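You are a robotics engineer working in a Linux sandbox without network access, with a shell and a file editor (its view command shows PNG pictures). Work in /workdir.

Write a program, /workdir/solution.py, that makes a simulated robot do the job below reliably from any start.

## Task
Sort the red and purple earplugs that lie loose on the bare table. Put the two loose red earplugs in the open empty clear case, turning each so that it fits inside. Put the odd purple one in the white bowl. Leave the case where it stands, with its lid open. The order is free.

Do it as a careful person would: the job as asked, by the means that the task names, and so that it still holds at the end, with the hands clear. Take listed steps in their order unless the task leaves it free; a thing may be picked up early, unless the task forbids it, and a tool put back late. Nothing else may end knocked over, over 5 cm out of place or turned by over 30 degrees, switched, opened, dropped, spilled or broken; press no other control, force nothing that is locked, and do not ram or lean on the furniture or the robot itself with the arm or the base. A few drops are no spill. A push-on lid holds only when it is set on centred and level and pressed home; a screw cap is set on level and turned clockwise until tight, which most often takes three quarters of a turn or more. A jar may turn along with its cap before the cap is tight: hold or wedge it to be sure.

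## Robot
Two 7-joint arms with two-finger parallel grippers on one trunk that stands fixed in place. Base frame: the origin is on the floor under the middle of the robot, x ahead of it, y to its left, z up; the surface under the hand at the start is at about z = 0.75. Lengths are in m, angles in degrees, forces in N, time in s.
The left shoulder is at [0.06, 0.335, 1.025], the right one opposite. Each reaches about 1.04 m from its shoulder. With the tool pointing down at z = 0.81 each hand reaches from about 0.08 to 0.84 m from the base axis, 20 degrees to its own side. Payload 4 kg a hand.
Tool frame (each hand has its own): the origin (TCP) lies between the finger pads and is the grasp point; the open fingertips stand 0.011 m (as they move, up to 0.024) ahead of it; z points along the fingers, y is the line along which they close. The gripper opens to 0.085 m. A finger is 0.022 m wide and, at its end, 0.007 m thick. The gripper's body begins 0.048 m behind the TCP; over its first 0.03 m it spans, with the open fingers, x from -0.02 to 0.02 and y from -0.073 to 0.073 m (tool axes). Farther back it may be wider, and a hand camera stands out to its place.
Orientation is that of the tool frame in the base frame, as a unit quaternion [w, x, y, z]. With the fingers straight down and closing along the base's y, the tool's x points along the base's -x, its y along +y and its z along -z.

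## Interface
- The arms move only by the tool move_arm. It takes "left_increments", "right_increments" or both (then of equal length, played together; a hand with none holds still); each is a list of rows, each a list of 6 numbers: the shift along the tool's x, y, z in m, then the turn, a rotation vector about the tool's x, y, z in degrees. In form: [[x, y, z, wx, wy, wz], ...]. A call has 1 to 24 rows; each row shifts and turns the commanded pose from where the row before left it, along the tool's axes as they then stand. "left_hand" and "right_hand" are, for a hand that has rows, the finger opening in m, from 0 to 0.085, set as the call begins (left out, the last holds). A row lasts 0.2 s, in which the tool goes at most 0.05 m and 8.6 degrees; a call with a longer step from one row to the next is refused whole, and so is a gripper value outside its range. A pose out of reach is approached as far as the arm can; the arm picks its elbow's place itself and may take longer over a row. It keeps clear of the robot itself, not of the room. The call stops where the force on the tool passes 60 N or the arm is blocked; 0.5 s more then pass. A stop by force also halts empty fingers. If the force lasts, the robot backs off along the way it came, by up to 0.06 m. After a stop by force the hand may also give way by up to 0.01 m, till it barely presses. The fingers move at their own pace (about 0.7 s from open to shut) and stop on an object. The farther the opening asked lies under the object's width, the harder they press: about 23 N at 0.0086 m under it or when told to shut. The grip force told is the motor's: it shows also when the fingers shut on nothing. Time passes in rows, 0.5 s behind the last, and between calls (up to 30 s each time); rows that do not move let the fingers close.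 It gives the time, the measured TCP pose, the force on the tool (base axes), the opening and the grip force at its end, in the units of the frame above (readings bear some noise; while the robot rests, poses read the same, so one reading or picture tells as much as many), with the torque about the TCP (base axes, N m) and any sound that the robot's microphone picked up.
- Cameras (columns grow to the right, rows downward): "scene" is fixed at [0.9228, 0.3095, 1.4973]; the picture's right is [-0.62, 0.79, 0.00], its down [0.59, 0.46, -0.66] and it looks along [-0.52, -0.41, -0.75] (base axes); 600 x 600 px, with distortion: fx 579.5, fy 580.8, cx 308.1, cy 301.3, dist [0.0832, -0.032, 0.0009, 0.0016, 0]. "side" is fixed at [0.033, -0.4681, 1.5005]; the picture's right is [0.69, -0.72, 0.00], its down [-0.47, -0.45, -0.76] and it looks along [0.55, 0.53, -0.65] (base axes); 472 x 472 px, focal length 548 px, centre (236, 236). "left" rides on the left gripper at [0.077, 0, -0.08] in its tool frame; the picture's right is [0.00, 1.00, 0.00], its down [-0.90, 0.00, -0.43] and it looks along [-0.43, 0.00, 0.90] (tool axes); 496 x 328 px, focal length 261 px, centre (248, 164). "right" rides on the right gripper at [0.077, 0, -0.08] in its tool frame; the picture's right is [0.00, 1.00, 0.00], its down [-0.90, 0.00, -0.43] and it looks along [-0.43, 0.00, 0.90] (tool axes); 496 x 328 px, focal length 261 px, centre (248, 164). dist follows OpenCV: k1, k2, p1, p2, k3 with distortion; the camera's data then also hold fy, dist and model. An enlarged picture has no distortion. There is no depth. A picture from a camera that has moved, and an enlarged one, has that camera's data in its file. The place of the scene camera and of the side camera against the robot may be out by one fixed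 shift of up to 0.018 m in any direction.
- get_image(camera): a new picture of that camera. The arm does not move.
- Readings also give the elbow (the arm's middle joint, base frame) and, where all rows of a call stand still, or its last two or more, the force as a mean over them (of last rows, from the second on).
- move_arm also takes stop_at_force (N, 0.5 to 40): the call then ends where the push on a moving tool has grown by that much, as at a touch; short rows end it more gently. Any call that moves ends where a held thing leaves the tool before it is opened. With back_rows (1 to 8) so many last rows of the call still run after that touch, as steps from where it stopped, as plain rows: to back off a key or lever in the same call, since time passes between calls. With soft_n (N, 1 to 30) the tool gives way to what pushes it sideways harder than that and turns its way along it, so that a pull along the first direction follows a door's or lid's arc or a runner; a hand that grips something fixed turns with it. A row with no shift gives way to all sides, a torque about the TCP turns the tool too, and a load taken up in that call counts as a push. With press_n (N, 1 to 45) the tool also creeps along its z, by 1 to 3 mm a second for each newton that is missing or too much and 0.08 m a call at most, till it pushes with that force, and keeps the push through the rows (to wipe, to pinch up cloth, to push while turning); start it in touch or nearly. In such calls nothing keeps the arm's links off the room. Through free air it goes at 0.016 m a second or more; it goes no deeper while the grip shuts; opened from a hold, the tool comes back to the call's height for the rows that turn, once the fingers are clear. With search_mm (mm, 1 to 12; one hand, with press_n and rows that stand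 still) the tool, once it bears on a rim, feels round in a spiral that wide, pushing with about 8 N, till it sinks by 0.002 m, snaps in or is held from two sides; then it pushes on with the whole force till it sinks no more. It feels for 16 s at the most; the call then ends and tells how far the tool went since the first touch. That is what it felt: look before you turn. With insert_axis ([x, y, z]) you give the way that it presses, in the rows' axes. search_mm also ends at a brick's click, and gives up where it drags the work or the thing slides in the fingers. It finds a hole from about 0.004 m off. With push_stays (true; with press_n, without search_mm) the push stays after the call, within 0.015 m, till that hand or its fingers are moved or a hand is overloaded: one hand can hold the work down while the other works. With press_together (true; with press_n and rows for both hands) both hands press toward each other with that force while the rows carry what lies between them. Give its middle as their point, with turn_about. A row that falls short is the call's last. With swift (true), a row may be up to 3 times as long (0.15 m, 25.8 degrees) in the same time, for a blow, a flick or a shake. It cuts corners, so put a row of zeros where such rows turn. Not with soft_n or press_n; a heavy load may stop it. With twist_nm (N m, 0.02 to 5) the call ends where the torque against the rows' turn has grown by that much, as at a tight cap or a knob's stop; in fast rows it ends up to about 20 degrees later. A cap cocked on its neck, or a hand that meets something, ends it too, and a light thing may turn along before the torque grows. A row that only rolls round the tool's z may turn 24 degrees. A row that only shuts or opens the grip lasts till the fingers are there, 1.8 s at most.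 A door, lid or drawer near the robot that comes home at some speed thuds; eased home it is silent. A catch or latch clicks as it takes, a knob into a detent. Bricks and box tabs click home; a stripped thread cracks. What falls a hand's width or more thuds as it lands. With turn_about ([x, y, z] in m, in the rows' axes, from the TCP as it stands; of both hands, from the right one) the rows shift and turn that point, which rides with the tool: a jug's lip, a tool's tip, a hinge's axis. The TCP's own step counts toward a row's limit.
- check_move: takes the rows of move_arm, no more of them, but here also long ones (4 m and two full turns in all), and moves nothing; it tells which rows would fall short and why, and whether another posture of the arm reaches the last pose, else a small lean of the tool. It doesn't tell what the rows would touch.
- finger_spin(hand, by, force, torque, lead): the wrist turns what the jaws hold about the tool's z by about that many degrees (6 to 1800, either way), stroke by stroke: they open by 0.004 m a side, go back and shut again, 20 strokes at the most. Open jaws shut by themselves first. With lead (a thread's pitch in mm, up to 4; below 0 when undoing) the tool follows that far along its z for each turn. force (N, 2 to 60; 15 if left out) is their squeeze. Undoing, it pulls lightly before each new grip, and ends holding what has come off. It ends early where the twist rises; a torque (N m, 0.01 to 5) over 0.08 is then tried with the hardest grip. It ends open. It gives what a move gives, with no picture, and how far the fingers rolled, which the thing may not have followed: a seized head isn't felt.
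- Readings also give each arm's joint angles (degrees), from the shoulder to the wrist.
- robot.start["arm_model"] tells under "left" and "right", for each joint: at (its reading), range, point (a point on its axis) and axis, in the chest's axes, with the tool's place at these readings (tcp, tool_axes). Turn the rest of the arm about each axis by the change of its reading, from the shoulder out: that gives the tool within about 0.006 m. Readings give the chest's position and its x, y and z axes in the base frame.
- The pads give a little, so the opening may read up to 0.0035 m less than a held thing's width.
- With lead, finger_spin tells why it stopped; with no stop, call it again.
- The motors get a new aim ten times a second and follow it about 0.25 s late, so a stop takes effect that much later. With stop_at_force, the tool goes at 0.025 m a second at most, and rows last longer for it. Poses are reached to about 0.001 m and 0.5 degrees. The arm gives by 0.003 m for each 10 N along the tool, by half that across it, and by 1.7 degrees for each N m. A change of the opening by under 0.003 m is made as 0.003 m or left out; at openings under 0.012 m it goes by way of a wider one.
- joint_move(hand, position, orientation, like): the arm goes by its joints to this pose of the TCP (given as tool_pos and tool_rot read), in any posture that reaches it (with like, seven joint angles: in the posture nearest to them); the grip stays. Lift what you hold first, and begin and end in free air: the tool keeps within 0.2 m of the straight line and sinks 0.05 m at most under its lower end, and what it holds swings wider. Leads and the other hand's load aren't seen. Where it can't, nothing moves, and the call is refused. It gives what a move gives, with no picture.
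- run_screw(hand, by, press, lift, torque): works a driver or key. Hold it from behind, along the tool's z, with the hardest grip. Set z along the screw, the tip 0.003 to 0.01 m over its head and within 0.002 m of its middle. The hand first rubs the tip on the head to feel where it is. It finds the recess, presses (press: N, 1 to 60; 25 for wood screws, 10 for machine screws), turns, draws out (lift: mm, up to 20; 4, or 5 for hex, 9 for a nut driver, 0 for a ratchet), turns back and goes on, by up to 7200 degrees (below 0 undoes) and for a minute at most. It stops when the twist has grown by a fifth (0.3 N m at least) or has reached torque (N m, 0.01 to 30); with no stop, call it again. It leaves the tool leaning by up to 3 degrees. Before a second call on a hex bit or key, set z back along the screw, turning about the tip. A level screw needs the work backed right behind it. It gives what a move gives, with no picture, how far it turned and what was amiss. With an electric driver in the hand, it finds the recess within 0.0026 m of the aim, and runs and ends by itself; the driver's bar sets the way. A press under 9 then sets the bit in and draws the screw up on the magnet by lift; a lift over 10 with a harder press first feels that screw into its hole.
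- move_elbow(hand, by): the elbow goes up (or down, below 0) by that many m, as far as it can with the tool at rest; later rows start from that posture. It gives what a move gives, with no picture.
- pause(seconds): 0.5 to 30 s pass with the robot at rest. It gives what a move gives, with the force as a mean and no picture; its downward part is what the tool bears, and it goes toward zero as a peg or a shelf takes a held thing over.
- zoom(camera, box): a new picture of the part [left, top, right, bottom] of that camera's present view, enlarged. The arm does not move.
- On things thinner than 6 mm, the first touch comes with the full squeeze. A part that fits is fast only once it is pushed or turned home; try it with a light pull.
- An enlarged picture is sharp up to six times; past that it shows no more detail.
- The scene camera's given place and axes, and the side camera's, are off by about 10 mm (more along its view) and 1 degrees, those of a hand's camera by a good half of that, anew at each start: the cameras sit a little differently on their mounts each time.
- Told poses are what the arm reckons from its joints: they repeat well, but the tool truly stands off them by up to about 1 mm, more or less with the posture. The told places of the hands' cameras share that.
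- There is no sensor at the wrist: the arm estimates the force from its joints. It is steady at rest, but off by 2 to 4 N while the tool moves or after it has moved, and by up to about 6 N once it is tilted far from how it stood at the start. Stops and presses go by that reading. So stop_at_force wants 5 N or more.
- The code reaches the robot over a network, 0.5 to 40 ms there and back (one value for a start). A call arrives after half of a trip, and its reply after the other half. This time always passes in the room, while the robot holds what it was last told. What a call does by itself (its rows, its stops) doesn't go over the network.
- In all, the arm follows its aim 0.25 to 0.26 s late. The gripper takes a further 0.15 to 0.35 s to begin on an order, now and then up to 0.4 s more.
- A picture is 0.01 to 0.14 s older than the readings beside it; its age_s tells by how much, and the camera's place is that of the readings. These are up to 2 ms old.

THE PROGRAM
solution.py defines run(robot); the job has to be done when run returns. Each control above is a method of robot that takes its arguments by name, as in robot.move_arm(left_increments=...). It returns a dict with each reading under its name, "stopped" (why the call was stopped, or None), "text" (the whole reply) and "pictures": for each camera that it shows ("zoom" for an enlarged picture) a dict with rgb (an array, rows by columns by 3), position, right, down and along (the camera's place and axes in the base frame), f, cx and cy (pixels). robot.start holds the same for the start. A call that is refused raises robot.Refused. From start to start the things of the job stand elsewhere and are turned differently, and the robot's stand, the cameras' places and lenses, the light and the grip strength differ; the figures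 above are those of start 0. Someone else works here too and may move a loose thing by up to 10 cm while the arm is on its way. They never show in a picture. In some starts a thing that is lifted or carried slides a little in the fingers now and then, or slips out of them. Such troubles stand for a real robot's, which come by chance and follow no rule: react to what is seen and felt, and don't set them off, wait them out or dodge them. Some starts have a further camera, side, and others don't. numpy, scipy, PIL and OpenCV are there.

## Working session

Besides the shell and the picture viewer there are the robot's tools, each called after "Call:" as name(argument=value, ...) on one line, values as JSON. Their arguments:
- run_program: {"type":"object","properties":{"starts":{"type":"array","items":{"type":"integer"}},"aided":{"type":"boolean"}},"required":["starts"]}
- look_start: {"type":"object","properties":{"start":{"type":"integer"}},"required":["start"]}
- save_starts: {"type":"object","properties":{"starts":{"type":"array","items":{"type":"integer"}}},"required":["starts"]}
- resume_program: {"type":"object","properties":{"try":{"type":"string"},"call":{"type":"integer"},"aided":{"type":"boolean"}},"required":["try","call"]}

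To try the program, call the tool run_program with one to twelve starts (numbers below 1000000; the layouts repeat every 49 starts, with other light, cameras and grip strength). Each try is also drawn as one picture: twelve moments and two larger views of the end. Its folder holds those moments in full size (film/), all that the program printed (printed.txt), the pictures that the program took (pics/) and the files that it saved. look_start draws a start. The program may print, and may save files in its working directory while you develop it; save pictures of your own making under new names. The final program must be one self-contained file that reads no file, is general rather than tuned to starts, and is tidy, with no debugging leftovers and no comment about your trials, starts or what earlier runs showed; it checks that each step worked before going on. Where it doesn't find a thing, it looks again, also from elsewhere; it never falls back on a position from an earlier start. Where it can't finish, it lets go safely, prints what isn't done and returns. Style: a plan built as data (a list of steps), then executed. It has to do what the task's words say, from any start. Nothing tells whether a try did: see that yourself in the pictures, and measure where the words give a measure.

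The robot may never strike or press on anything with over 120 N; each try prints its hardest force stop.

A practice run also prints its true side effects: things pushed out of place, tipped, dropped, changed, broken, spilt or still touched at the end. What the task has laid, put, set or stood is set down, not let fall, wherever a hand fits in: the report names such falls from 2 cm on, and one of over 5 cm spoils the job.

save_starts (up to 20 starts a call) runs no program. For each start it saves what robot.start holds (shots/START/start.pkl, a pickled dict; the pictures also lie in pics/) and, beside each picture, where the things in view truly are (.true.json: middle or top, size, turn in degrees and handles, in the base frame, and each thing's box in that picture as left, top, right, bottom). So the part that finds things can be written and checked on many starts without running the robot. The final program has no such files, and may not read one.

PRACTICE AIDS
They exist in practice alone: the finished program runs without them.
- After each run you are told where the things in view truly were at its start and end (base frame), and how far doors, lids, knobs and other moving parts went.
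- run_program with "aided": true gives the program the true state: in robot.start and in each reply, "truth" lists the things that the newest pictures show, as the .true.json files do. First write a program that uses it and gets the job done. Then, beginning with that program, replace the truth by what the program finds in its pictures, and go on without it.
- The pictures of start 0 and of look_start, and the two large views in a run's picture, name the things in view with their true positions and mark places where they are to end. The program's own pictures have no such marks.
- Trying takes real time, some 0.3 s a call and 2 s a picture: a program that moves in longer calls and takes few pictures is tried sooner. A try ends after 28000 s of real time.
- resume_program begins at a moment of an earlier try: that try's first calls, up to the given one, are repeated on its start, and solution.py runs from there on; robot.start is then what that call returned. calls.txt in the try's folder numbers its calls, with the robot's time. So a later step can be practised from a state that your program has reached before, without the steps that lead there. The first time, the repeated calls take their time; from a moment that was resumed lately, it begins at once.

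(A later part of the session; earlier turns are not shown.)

```bash
cd /workdir && sed -n 1,330p dev/p3_job.py
```

```text
# ---------------------------------------------------------------- planning grips, releases and pushes

MAX_YAW = 105.0
GRIP_PLAY = (0.011, 0.0045)  # by which the fingers open wider than the plug: as a rule, and in a tight place
RELEASE_PLAY = 0.008
CLEARANCE = 0.0017
SLOT_OFFSET = 0.0075


def finger_points(narrow, wide, backs=(0.0, 0.006, 0.012)):
    """Points on the fingers' ends as they go from one opening to another, in tool axes from the fingertips."""
    across = np.linspace(narrow / 2, wide / 2 + FINGER_THICKNESS, 5)
    return np.array([[x, side * y, -back] for x in np.linspace(-FINGER_WIDTH / 2, FINGER_WIDTH / 2, 9)
                     for side, y, back in product((-1, 1), across, backs)])


def gripper_points(opening):
    """Points on the outside of the whole gripper and its camera, in tool axes from the fingertips."""
    half = opening / 2
    levels = ((0.011, half + 0.007, 0.005), (0.011, half + 0.014, 0.019), (0.013, half + 0.014, 0.035),
              (0.018, half + 0.03, 0.046), (0.02, 0.063, 0.085), (0.06, 0.025, 0.09))  # (x, y, way back)
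    body = [[i * x, j * y, -back] for x, y, back in levels for i, j in product((-1, 0, 1), repeat=2) if i or j]
    return np.array(body + [[0.095, y, -0.095] for y in (-0.025, 0.025)])


def foremost(points, direction):
    """The middle of those points that lie farthest in the direction."""
    reach = points @ direction
    return points[reach > reach.max() - 0.001].mean(axis=0)


@dataclass
class Ground:
    """What lies under the fingers: a floor, perhaps with the case and other plugs on it."""
    floor: float
    case: Case = None
    plugs: tuple = ()

    def height(self, points):
        things = [thing for thing in (self.case, *self.plugs) if thing is not None]
        return np.max([np.full(len(points), self.floor)] + [thing.top(points, 0.0012) for thing in things], axis=0)

    def lowest(self, pose, local):
        """The pose moved up or down till these points of the tool just clear the ground."""
        points = pose.world(local)
        return pose.shifted([0.0, 0.0, (self.height(points) + CLEARANCE - points[:, 2]).max()])


@dataclass
class Grip:
    pose: Pose
    width: float  # of the plug, along the line in which the fingers close
    opening: float
    held: Plug  # in tool axes from the fingertips
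    square: bool  # whether the plug will lie neatly along the pads
    cost: float


def seen_free(views, points):
    """Whether some picture shows bare table right behind each point."""
    return np.any([view.sample(view.wood, points) > 0.5 for view in views], axis=0)


def grip_choices():
    """(cost, yaw from the plug's axis, pitch, roll, play) of the ways to take a plug, the plainest first."""
    skews = [(skew, (skew / 10) ** 2) for skew in range(-21, 22, 7)]
    skews += [(skew, 12 + abs(skew - 90) / 6) for skew in range(36, 145, 9)]
    return sorted((cost + abs(pitch) / 10 + (roll / 4) ** 2 + 4 * tight, skew + side, pitch, roll, play)
                  for (skew, cost), side, pitch, roll, (tight, play)
                  in product(skews, (0, 180), range(-42, 43, 3), range(-9, 10, 3), enumerate(GRIP_PLAY)))


def plan_grip(hand, plug, ground, views, misses=()):
    """The best grip on the plug for this hand, or None; grips like the poses that missed are a last resort."""
    best, points = None, plug.points()
    for base_cost, twist, pitch, roll, play in grip_choices():
        if best and best.cost <= base_cost:
            break
        aim = Pose.tilted(plug.yaw + twist, pitch, roll).shifted(plug.centre)
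        if abs(aim.yaw) > MAX_YAW or not hand.reaches(aim):
            continue
        base_cost += 20 * sum(gap(miss.tip, aim.tip) < 0.012 and abs(wrap(miss.yaw - aim.yaw, 180)) < 25
                              for miss in misses)
        square = abs(wrap(twist, 180)) < 25
        width = np.ptp(points @ aim.axes[:, 1])
        fingers = finger_points(SQUEEZE, width + play)
        for slide in (0.0, -0.004, 0.004, -0.008, 0.008):
            pose = ground.lowest(aim.shifted(at_height(slide * heading(aim.yaw), 0.0)), fingers)
            x, _, z = pose.local(plug.spine()).T
            cover = np.clip(-z / 0.0035, 0.0, 1.0) * np.clip((FINGER_WIDTH / 2 - np.abs(x)) / 0.002, 0.0, 1.0)
            hold = cover.mean() if square else cover.min()
            if hold < 0.15 or not hand.reaches(pose):
                continue
            body = pose.world(gripper_points(width + play))
            risk = np.clip((BOWL_RIM + 0.004 - body[:, 2]) / 0.02, 0.0, 1.0) * ~seen_free(views, body)
            cost = base_cost + abs(aim.yaw) / 90 + 5 * (1 - hold) + 100 * abs(slide) + 0.3 * risk.sum()
            if best is None or cost < best.cost:
                axis = plug.axis @ pose.axes * [1, not square, 1]
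                held = Plug(plug.colour, pose.local(plug.centre) * [1, 0, 1], bearing(axis), elevation(axis))
                best = Grip(pose, 2 * PLUG_RADIUS if square else width, width + play, held, square, cost)
    return best


def plan_release(hand, grip, places, ground, max_tilt=90, max_lean=45):
    """The best pose that has the held plug just over one of the (point, yaw, cost) places, or None."""
    held, choices = grip.held, []
    for (point, yaw, extra), side, pitch, roll in product(places, (0, 180), range(-39, 40, 3), range(-21, 22, 3)):
        if abs(wrap(yaw + side + held.yaw)) < MAX_YAW and np.hypot(pitch, roll) < max_lean:
            pose = Pose.tilted(yaw + side + held.yaw, pitch, roll)
            axis = pose.axes @ held.axis
            if abs(elevation(axis)) <= max_tilt:
                cost = extra + abs(pitch) / 15 + abs(roll) / 8 + abs(elevation(axis)) / 6 + abs(pose.yaw) / 180
                choices.append((cost, point, pose.yaw + wrap(yaw - bearing(axis), 180), pitch, roll))
    fingers = finger_points(SQUEEZE, grip.width - 0.002 + RELEASE_PLAY)
    for _, point, *angles in sorted(choices, key=lambda choice: choice[0]):
        pose = Pose.tilted(*angles)
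        pose = ground.lowest(pose.shifted(point - pose.axes @ held.centre), fingers)
        pose = pose.shifted([0.0, 0.0, max(0.0, ground.floor + CLEARANCE - pose.world(held.points())[:, 2].min())])
        if hand.reaches(pose):
            return pose
    return None


def plan_push(hand, spot, shift, ground):
    """The pose that has the leading edge of the shut fingers at the spot, as low as a level push by shift allows."""
    fingers, ends = finger_points(0.0, 0.0), finger_points(0.0, 0.0, backs=[0.0])
    lead = shift / max(np.linalg.norm(shift), 1e-6) - [0.0, 0.0, 1.0]
    choices = []
    for side, pitch, roll in product((0, 90, 180, 270), range(-36, 37, 4), range(-28, 29, 4)):
        pose = Pose.tilted(ground.case.yaw + side, pitch, roll)
        edge = foremost(pose.world(ends), lead)
        pose = pose.shifted(spot - edge)
        pose = ground.lowest(pose, np.vstack([fingers + share * shift @ pose.axes for share in (0.0, 0.5, 1.0)]))
        if abs(pose.yaw) < MAX_YAW and hand.reaches(pose):
            choices.append((1000 * (pose.tip + edge)[2] + np.hypot(pitch, roll) / 10 + abs(pose.yaw) / 90, pose))
    if not choices:
        raise Setback(f"the {hand.name} hand cannot reach into the case")
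    return min(choices, key=lambda choice: choice[0])[1]


def free_slots(case, packed):
    """(point, yaw, cost) of the places in the case where the next plug fits best, and the play that it has there."""
    if not packed:
        return [(case.centre + at_height(side * SLOT_OFFSET * heading(case.yaw + twist + 90), 0.0),
                 case.yaw + twist, twist / 90) for twist in (0, 90) for side in (-1, 1)], CLEARANCE
    outline = np.array([[x, y, 0.0] for x in (-0.0116, 0.0116) for y in (-PLUG_RADIUS, PLUG_RADIUS)])
    neighbour = packed[0].spine()[:, :2]
    slots = []
    for twist, along, aside in product(range(-20, 21, 4), np.arange(-3, 4) / 1000, np.arange(-20, 21) / 2000):
        yaw = packed[0].yaw + twist
        point = case.centre + turn(yaw) @ [along, aside, 0.0]
        spine = point[:2] + np.linspace(-0.009, 0.009, 7)[:, None] * heading(yaw)
        between = np.linalg.norm(spine[:, None] - neighbour, axis=2).min() - 2 * PLUG_RADIUS
        to_wall = case.room(point + outline @ turn(yaw).T).min()
        play = min(between, to_wall)
        slots.append((play + 0.1 * (between + to_wall) - 0.02 * abs(along), point, yaw, play))
    _, point, yaw, play = max(slots, key=lambda slot: slot[0])
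    debug("slot", 1000 * play, 1000 * case.local(point)[:2], wrap(yaw - case.yaw, 180))
    return [(point, yaw, 0.0)], play


# ---------------------------------------------------------------- the job

DEEDS = 20  # at most, for one step
OVERVIEW = (0.04, 0.0, 0.19)  # where a thing lies from the fingertips, for a wide look
CLOSE_UP = (0.015, 0.0, 0.06)  # and for a close one
CLOSE_YAWS = ((-45, 45), (-20, 65), (-65, 20))  # after each setback the next pair is taken
SWEEP = ((0.52, 0.0), (0.74, 0.0), (0.74, 0.28), (0.52, 0.28), (0.52, -0.25), (0.74, -0.25),
         (0.88, -0.12), (0.88, 0.15), (0.40, 0.15), (0.40, -0.15), (0.62, 0.45))
LOOKING_OPENING = 0.022
CARRY_HEIGHT = TABLE + 0.05
OVER_BOWL = BOWL_RIM + 0.01
HANDOVER = np.array([0.54, 0.0])  # in easy reach of both hands
KEEP_AWAY = 0.16  # from the case and the bowl, when a plug is laid on the table
CASE_SURE = 0.07
BOWL_SURE = 0.3


@dataclass
class Step:
    goal: str
    colour: str
    home: str
    count: int  # of plugs in this colour that lie in the home after the step


PLAN = [
    Step("the purple earplug in the white bowl", "purple", "bowl", 1),
    Step("the first red earplug in the case", "red", "case", 1),
    Step("the second red earplug in the case", "red", "case", 2),
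    Step("the purple earplug still in the white bowl", "purple", "bowl", 1),
]


class Job:
    """What is known of the table, and the deeds that the steps are made of."""

    def __init__(self, robot):
        self.robot = robot
        self.hands = [Hand(robot, "left"), Hand(robot, "right")]
        self.overviews = []
        self.leads = {"red": [], "purple": [], "case": [], "bowl": []}  # where to look first
        self.case = self.bowl = None
        self.inspector = {}  # the hand that last looked into each home
        self.checked = set()  # homes that have been looked into since anything happened to them
        self.at_home = {"case": [], "bowl": []}  # plugs last seen lying in their home
        self.astray = []  # red plugs on or against the case
        self.slots, self.play = [], CLEARANCE
        self.carrier = self.grip = None
        self.misses = []  # poses in which a grip failed
        self.setbacks = self.pushes = self.repackings = 0

    # -- finding things

    def take(self, hand):
        for other in self.hands:
            if other is not hand:
                other.withdraw()
        return hand

    def handiest(self, point):
        return self.take(min(self.hands, key=lambda hand: gap(hand.shoulder, point) + 0.12 * hand.parked))

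    def overview(self, hand, point):
        hand.travel(hand.aimed_at(at_height(point, TABLE), OVERVIEW), tolerance=0.01)
        self.overviews.append(hand.look())
        return self.overviews[-1]

    def loose_plugs(self, view, colour):
        return [plug for plug, _ in find_plugs(view, colour) if plug.doubt < 2
                and all(gap(plug.centre, packed.centre) > 0.02 for packed in self.at_home["case"])]

    def survey(self, kinds):
        """Note where the fixed cameras show these kinds of things."""
        for hand in self.hands:
            hand.withdraw()
        views = [View(self.robot.get_image(camera=camera)["pictures"][camera])
                 for camera in ("scene", "side") if camera in self.robot.start["pictures"]]
        for kind in kinds:
            self.leads[kind] = []
            for view in views:
                if kind == "case":
                    places = [case.centre for case in find_cases(view, *WORK_AREA)[:6]]
                elif kind == "bowl":
                    places = [find_bowl(view, *WORK_AREA)[0]]
                else:
                    places = [plug.centre for plug in sorted(self.loose_plugs(view, kind), key=lambda p: p.doubt)]
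                for place in places:
                    if all(gap(place, lead) > 0.05 for lead in self.leads[kind]):
                        self.leads[kind].append(place)
        debug("leads", self.leads)

    def places_to_look(self, kind):
        """Where the thing was last seen, then where the fixed cameras see it, then all over the table."""
        yield from list(self.leads[kind])
        self.survey([kind])
        yield from list(self.leads[kind])
        yield from (at_height(place, TABLE) for place in SWEEP)

    def remember(self, kind, place):
        self.leads[kind] = [place] + [lead for lead in self.leads[kind] if gap(lead, place) > 0.03]

    def forget(self, kind, place):
        self.leads[kind] = [lead for lead in self.leads[kind] if gap(lead, place) > 0.03]

    def find_plug(self, colour):
        for lead in self.places_to_look(colour):
            plugs = self.loose_plugs(self.overview(self.handiest(lead), lead), colour)
            self.forget(colour, lead)
            if plugs:
                plugs.sort(key=lambda plug: plug.doubt + 5 * gap(plug.centre, lead), reverse=True)
                for plug in plugs:
                    self.remember(colour, plug.centre)
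                debug("found", plugs)
                return plugs[-1]
        raise Setback(f"no loose {colour} earplug is to be seen")

    def close_looks(self, hand, point, radius):
        views = []
        for yaw in CLOSE_YAWS[self.setbacks % len(CLOSE_YAWS)]:
            hand.travel(hand.aimed_at(point, CLOSE_UP, yaw))
            views.append(hand.zoom(point, radius))
        return views

    def inspect_bowl(self, hand):
        """Locate the bowl and see whether the purple plug lies in it."""
        for lead in self.places_to_look("bowl"):
            view = self.overview(self.take(hand), lead)
            centre, score = find_bowl(view, lead[:2] - 0.15, lead[:2] + 0.15)
            if score > BOWL_SURE / 2 and gap(centre, lead) > 0.05:
                view = self.overview(hand, centre)
                centre, score = find_bowl(view, centre[:2] - 0.05, centre[:2] + 0.05)
            debug("bowl", centre, score)
            if score > BOWL_SURE:
                self.bowl = centre
                self.remember("bowl", centre)
                self.at_home["bowl"] = [plug for plug, _ in find_plugs(view, "purple", BOWL_FLOOR + PLUG_RADIUS)
                                        if gap(plug.centre, centre) < BOWL_RADIUS - 0.015
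                                        and plug.doubt < 2 and plug.bare < 0.3]
                debug("in bowl", self.at_home["bowl"], [q.bare for q in self.at_home["bowl"]])
                return
        raise Setback("the white bowl is not to be seen")

    def case_near(self, hand, point):
        """The case, if two close pictures show it at the point, and those pictures lined up on its rim."""
        views = self.close_looks(hand, at_height(point, CASE_RIM), 0.05)
        guesses = [case for view in views for case in find_cases(view, point[:2] - 0.02, point[:2] + 0.02, 3)]
        if not guesses:
            return None
        pairs = [[fit_case(view, guess, 1.0) for view in views] for guess in guesses]
        guess = max(pairs, key=lambda pair: pair[0].score + pair[1].score)[0]
        a, b = fits = [fit_case(view, guess) for view in views]
        debug("case", a, b, sorted({round(p[0].score + p[1].score, 2) for p in pairs})[-4:])
        if min(a.score, b.score) < CASE_SURE or gap(a.centre, b.centre) > 0.003:
            return None
        case = Case((a.centre + b.centre) / 2, (a.yaw + b.yaw) / 2, min(a.score, b.score))
        return case, [view.placed(case.world(fit.local(view.position)), view.axes @ turn(fit.yaw - case.yaw))
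                      for view, fit in zip(views, fits)]

    def inspect_case(self, hand):
        """Locate the case and see which red plugs lie in it or have caught on it."""
        found = self.case and self.case_near(self.take(hand), self.case.centre)
        places = self.places_to_look("case")
        while not found:
            lead = next(places, None)
            if lead is None:
                raise Setback("the open case is not to be seen")
            guesses = find_cases(self.overview(self.take(hand), lead), lead[:2] - 0.15, lead[:2] + 0.15)
```

```bash
cd /workdir && sed -n 331,800p dev/p3_job.py
```

```text
            debug("case guesses", guesses[:3])
            if guesses and guesses[0].score > CASE_SURE / 4:
                found = self.case_near(hand, guesses[0].centre)
        self.case, views = found
        self.remember("case", self.case.centre)
        keep("case", views[0], self.case)
        keep("case", views[1], self.case)
        plugs = plugs_near(views, "red", at_height(self.case.centre, PACKED_LEVEL), 0.032)
        tolerance = 0.005 if self.pushes else 0.0033  # the fingers have just been down to the level of a flat plug
        self.at_home["case"] = [plug.lying_at(PACKED_LEVEL) for plug in plugs if self.case.holds(plug, tolerance)]
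        self.astray = [plug for plug in plugs if not self.case.holds(plug, tolerance)]
        self.forget("red", self.case.centre)
        if len(self.at_home["case"]) < 2:
            self.slots, self.play = free_slots(self.case, self.at_home["case"])

    def inspect(self, hand, home):
        self.inspector[home] = hand
        {"bowl": self.inspect_bowl, "case": self.inspect_case}[home](hand)
        self.checked.add(home)

    # -- handling a plug

    def release_for(self, hand, grip, home):
        """The pose in which to let the held plug go in its home, or None if it cannot go there as it is held."""
        if not self.leads[home]:
            return None
        place = self.leads[home][0]
        if home == "bowl":
            yaw = bearing(place - hand.shoulder) - grip.held.yaw
            return plan_release(hand, grip, [(place, yaw, 0.0)], Ground(BOWL_FLOOR + 0.002), max_lean=28)
        if not grip.square:
            return None
        case = self.case or Case(place, 0.0)
        slots = self.slots or free_slots(case, [])[0]
        return plan_release(hand, grip, slots, Ground(CASE_FLOOR, case, self.at_home["case"]), max_tilt=16)

    def best_hand(self, plug, home):
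        """The hand that grips the plug best, and whether it can take it home without setting it down."""
        choices = []
        for hand in self.hands:
            grip = plan_grip(hand, plug, Ground(TABLE), self.overviews[-1:], self.misses)
            release = grip and self.release_for(hand, grip, home)
            cost = ((grip.cost if grip else 100 + gap(hand.shoulder, plug.centre))
                    + (np.linalg.norm(release.lean) / 6 if release else 8)
                    + (0.0 if hand.calibrated else 1.5 + 20 * plug.doubt) + 0.5 * hand.parked)
            choices.append((cost, hand, release is not None))
        _, hand, direct = min(choices, key=lambda choice: choice[0])
        return self.take(hand), direct

    def measure(self, hand, rough):
        """The plug as close pictures show it, and the other plugs round it."""
        seen = [plug for plug, _ in find_plugs(self.overview(hand, rough.centre), rough.colour, rough.centre[2])]
        rough = min((plug for plug in seen if plug.doubt < 2), key=lambda plug: gap(plug.centre, rough.centre),
                    default=rough)
        views = self.close_looks(hand, rough.centre, 0.04)
        plugs = [plug.lying_at(PLUG_LEVEL) if plug.points()[:, 2].max() < PLUG_LEVEL + PLUG_RADIUS + 0.003 else plug
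                 for plug in plugs_near(views, rough.colour, rough.centre, 0.025)]
        if not plugs:
            raise Setback(f"the {rough.colour} earplug is no longer where it was")
        plug, *others = sorted(plugs, key=lambda plug: gap(plug.centre, rough.centre))
        strangers = [plug for plug, _ in find_plugs(views[0], "purple" if plug.colour == "red" else "red")]
        return plug, others, strangers

    def pick(self, hand, plug, others=(), strangers=()):
        """Grip the measured plug and lift it."""
        self.remember(plug.colour, plug.centre)
        ground = Ground(max(TABLE, plug.points()[:, 2].min() - 0.001), self.case, (*others, *strangers))
        grip = plan_grip(hand, plug, ground, self.overviews[-1:], self.misses)
        debug("grip", grip, "plug", plug)
        if grip is None:
            raise Setback(f"the {hand.name} hand finds no grip on the {plug.colour} earplug")
        hand.set_opening(grip.opening)
        hand.travel(grip.pose.backed_up_to(max(CARRY_HEIGHT, grip.pose.tip[2] + 0.035)))
        view = hand.zoom(plug.centre, 0.03)
        patches = [pixels for seen, pixels in find_plugs(view, plug.colour, plug.centre[2])
                   if gap(seen.centre, plug.centre) < 0.02]
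        now = patches and fit_plugs([(view, np.vstack(patches))], [plug, *others])[0][0]
        if not now or gap(now.centre, plug.centre) > 0.004 or abs(wrap(now.yaw - plug.yaw, 180)) > 12:
            raise Setback(f"the {plug.colour} earplug has moved")
        debug("last look", 1000 * (now.centre - plug.centre))
        if hand.ease_to(grip.pose.shifted(now.centre - plug.centre)) > 0.004:
            self.misses.append(grip.pose)
            raise Setback(f"the fingers met something beside the {plug.colour} earplug")
        debug("at grip", 1000 * (hand.pose.tip - grip.pose.tip), hand.reading["stopped"])
        hand.close_on(grip.width)
        if not hand.holding:
            self.misses.append(grip.pose)
            raise Setback(f"the fingers closed beside the {plug.colour} earplug")
        self.carrier, self.grip = hand, grip
        self.forget(plug.colour, plug.centre)
        hand.move(hand.above(hand.pose, max(CARRY_HEIGHT, hand.pose.tip[2] + 0.015)), step=0.015)
        keep("lifted", hand.zoom(hand.pose.tip, 0.025), hand.pose, grip.held)
        self.check_grip()

    def check_grip(self):
        if not self.carrier.holding:
            raise Setback(f"the {self.grip.held.colour} earplug has left the fingers")

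    def carry(self, goal):
        """Take the held plug to the goal, low over the table."""
        hand = self.carrier
        way = np.linspace(hand.pose.tip, goal.tip, 30)
        past_bowl = any(gap(point, bowl) < BOWL_RADIUS + 0.04 for point in way for bowl in self.leads["bowl"][:1])
        hand.travel(goal, OVER_BOWL if past_bowl else CARRY_HEIGHT, step=0.025)
        self.check_grip()

    def release(self, pose):
        """Lower the held plug to the pose, let it go and lift the hand."""
        hand, grip = self.carrier, self.grip
        if hand.ease_to(pose) > 0.01:
            raise Setback(f"the {grip.held.colour} earplug could not be lowered all the way")
        debug("release", pose, 1000 * (hand.pose.tip - pose.tip), hand.opening, hand.reading["stopped"])
        self.open_hand()

    def open_hand(self):
        hand, held = self.carrier, self.grip.held
        self.remember(held.colour, at_height(hand.pose.world(held.centre), PLUG_LEVEL))
        self.carrier = self.grip = None
        hand.set_opening(hand.opening + RELEASE_PLAY)
        hand.move(hand.above(hand.pose, max(TRAVEL_HEIGHT, hand.pose.tip[2])), step=0.012)

    def set_down(self, near):
        """Lay the held plug on a free part of the table, close to this place."""
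        spots = table_grid((0.44, -0.25), (0.70, 0.25), 0.01, TABLE).reshape(-1, 3)
        surroundings = spots[:, None] + at_height(np.vstack([circle(r, 16) for r in (0.01, 0.025, 0.04, 0.055)]), 0.0)
        cost = 3 * (1 - seen_free(self.overviews[-8:], surroundings).mean(axis=1))
        cost += np.linalg.norm(spots[:, :2] - near[:2], axis=1)
        for lead in self.leads["case"][:1] + self.leads["bowl"][:1]:
            cost += 8 * np.maximum(KEEP_AWAY - np.linalg.norm(spots[:, :2] - lead[:2], axis=1), 0.0)
        places = [(spots[cost.argmin()], yaw - self.grip.held.yaw, 0.0) for yaw in (-30, 0, 30)]
        pose = plan_release(self.carrier, self.grip, places, Ground(TABLE))
        if pose is None:
            raise Setback("there is no place in reach to lay the earplug down")
        self.carry(pose.raised_to(CARRY_HEIGHT))
        self.release(pose)

    def put_in_bowl(self, pose):
        self.carry(pose.raised_to(OVER_BOWL))
        centre, score = find_bowl(self.carrier.look(), self.bowl[:2] - 0.05, self.bowl[:2] + 0.05)
        debug("bowl again", 1000 * (centre - self.bowl), score)
        if score < BOWL_SURE or gap(centre, self.bowl) > 0.01:
            raise Setback("the bowl has moved")
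        self.release(pose)

    def put_in_case(self, pose):
        hand = self.carrier
        self.carry(pose.backed_up_to(CARRY_HEIGHT).shifted(-0.02 * pose.axes[:, 0] * [1, 1, 0]))
        case = fit_case(hand.zoom(self.case.centre, 0.05), self.case)
        debug("case again", 1000 * (case.centre - self.case.centre), case.yaw - self.case.yaw, case.score)
        if case.score < CASE_SURE or gap(case.centre, self.case.centre) > 0.003:
            raise Setback("the case has moved")
        keep("carried", hand.zoom(hand.pose.tip, 0.025), hand.pose, self.grip.held)
        correction = case.centre - self.case.centre
        hand.move(pose.shifted(correction + [0.0, 0.0, 0.014]), step=0.015)
        self.check_grip()
        keep("held", hand.zoom(hand.pose.tip, 0.025), hand.pose, self.grip.held)
        self.pushes = 0
        self.release(pose.shifted(correction))

    def bring_home(self, home):
        """Put the held plug in its home or, if it cannot go there as it is held, where it can be taken better."""
        pose = self.release_for(self.carrier, self.grip, home) if home in self.checked else None
        if pose is None:
            self.set_down(HANDOVER)
            return
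        self.checked.discard(home)
        {"bowl": self.put_in_bowl, "case": self.put_in_case}[home](pose)

    def press_home(self, hand, plug):
        """With shut fingers, push a plug that has caught on the case's wall inward, then press it down."""
        points = plug.points()
        room = self.case.room(points)
        pushes, moved = [], np.zeros(3)
        if room.min() < 0.002:
            way = self.case.inward(points[room.argmin()])
            moved = way * (0.0035 - room.min())
            pushes.append((foremost(points, -way) - 0.002 * way, moved + 0.002 * way))
        pushes.append(((points[points[:, 2].argmax()] + plug.centre) / 2 + moved, np.zeros(3)))
        hand.set_opening(0.0)
        for spot, shift in pushes:
            pose = plan_push(hand, spot, shift, Ground(PACKED_TOP + 0.0003 - CLEARANCE, self.case))
            hand.travel(pose.shifted([0.0, 0.0, 0.015]), CARRY_HEIGHT, tolerance=0.0015)
            short = hand.ease_to(pose)
            if shift.any() and short < 0.003:
                hand.ease_to(hand.pose.shifted(shift))
            debug("push", pose, 1000 * shift, 1000 * short, hand.reading["stopped"])
            hand.move(hand.above(hand.pose, CARRY_HEIGHT), step=0.012)

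    def tidy_case(self):
        """Get a plug that is astray at the case, or that leaves no room for the other one, to lie right."""
        hand = self.take(self.inspector["case"])
        plug, *others = sorted(self.astray, key=lambda plug: -plug.centre[2]) + self.at_home["case"]
        sunk = self.case.room(plug.centre[None])[0] > 0 and plug.centre[2] < CASE_RIM + 0.003
        if self.astray and sunk and self.pushes < 3:
            self.checked.discard("case")
            self.pushes += 1
            self.press_home(hand, plug)
            return
        if not self.astray:
            self.repackings += 1
            self.at_home["case"], self.slots = [], []
        self.pushes = 0
        self.pick(hand, plug, others)
        self.checked.discard("case")
        self.set_down(self.case.centre)

    def let_go(self):
        """Free the hand after a setback: lay the plug on a free spot or, failing that, right under the hand."""
        hand = self.carrier
        if hand is None:
            return
        with suppress(Setback):
            hand.play(hand.REST)
            if hand.holding:
                self.set_down(hand.pose.tip)
        with suppress(Setback):
            if self.carrier and hand.holding:
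                hand.ease_to(Ground(TABLE, self.case).lowest(hand.pose, finger_points(SQUEEZE, self.grip.opening)))
            if self.carrier:
                self.open_hand()

    # -- carrying out the plan

    def is_done(self, step):
        return step.home in self.checked and len(self.at_home[step.home]) >= step.count

    def fetch(self, step):
        rough = self.find_plug(step.colour)
        hand, direct = self.best_hand(rough, step.home)
        if not hand.calibrated:
            hand.calibrate(rough)
        if step.home not in self.checked and (direct or not self.leads[step.home]):
            self.inspect(hand, step.home)
        hand.set_opening(LOOKING_OPENING)
        self.pick(hand, *self.measure(self.take(hand), rough))
        self.bring_home(step.home)

    def advance(self, step):
        """Do the deed that comes next on the way to the step's goal."""
        if step.home in self.inspector and step.home not in self.checked:
            self.inspect(self.inspector[step.home], step.home)
        elif step.home == "case" and (self.astray or self.play < -0.002 and self.repackings < 2):
            self.tidy_case()
        else:
            self.fetch(step)

    def carry_out(self, step):
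        self.checked.intersection_update([step.home])
        for _ in range(DEEDS):
            if self.is_done(step):
                break
            try:
                self.advance(step)
            except Setback as setback:
                print(f"{step.goal}: {setback}")
                self.setbacks += 1
                self.checked.discard(step.home)
                self.let_go()
        return self.is_done(step)

    def begin(self):
        for hand in self.hands:
            with suppress(Setback):
                hand.go_to_park()
                hand.set_opening(LOOKING_OPENING)
        with suppress(Setback):
            self.survey(self.leads)

    def finish(self):
        self.let_go()
        for hand in self.hands * 2:
            with suppress(Setback):
                hand.withdraw()


def run(robot):
    job = Job(robot)
    job.begin()
    done = []
    try:
        for step in PLAN:
            if job.carry_out(step):
                done.append(step)
    finally:
        job.finish()
        for step in PLAN:
            print(f"{'done' if step in done else 'NOT DONE'}: {step.goal}")
```

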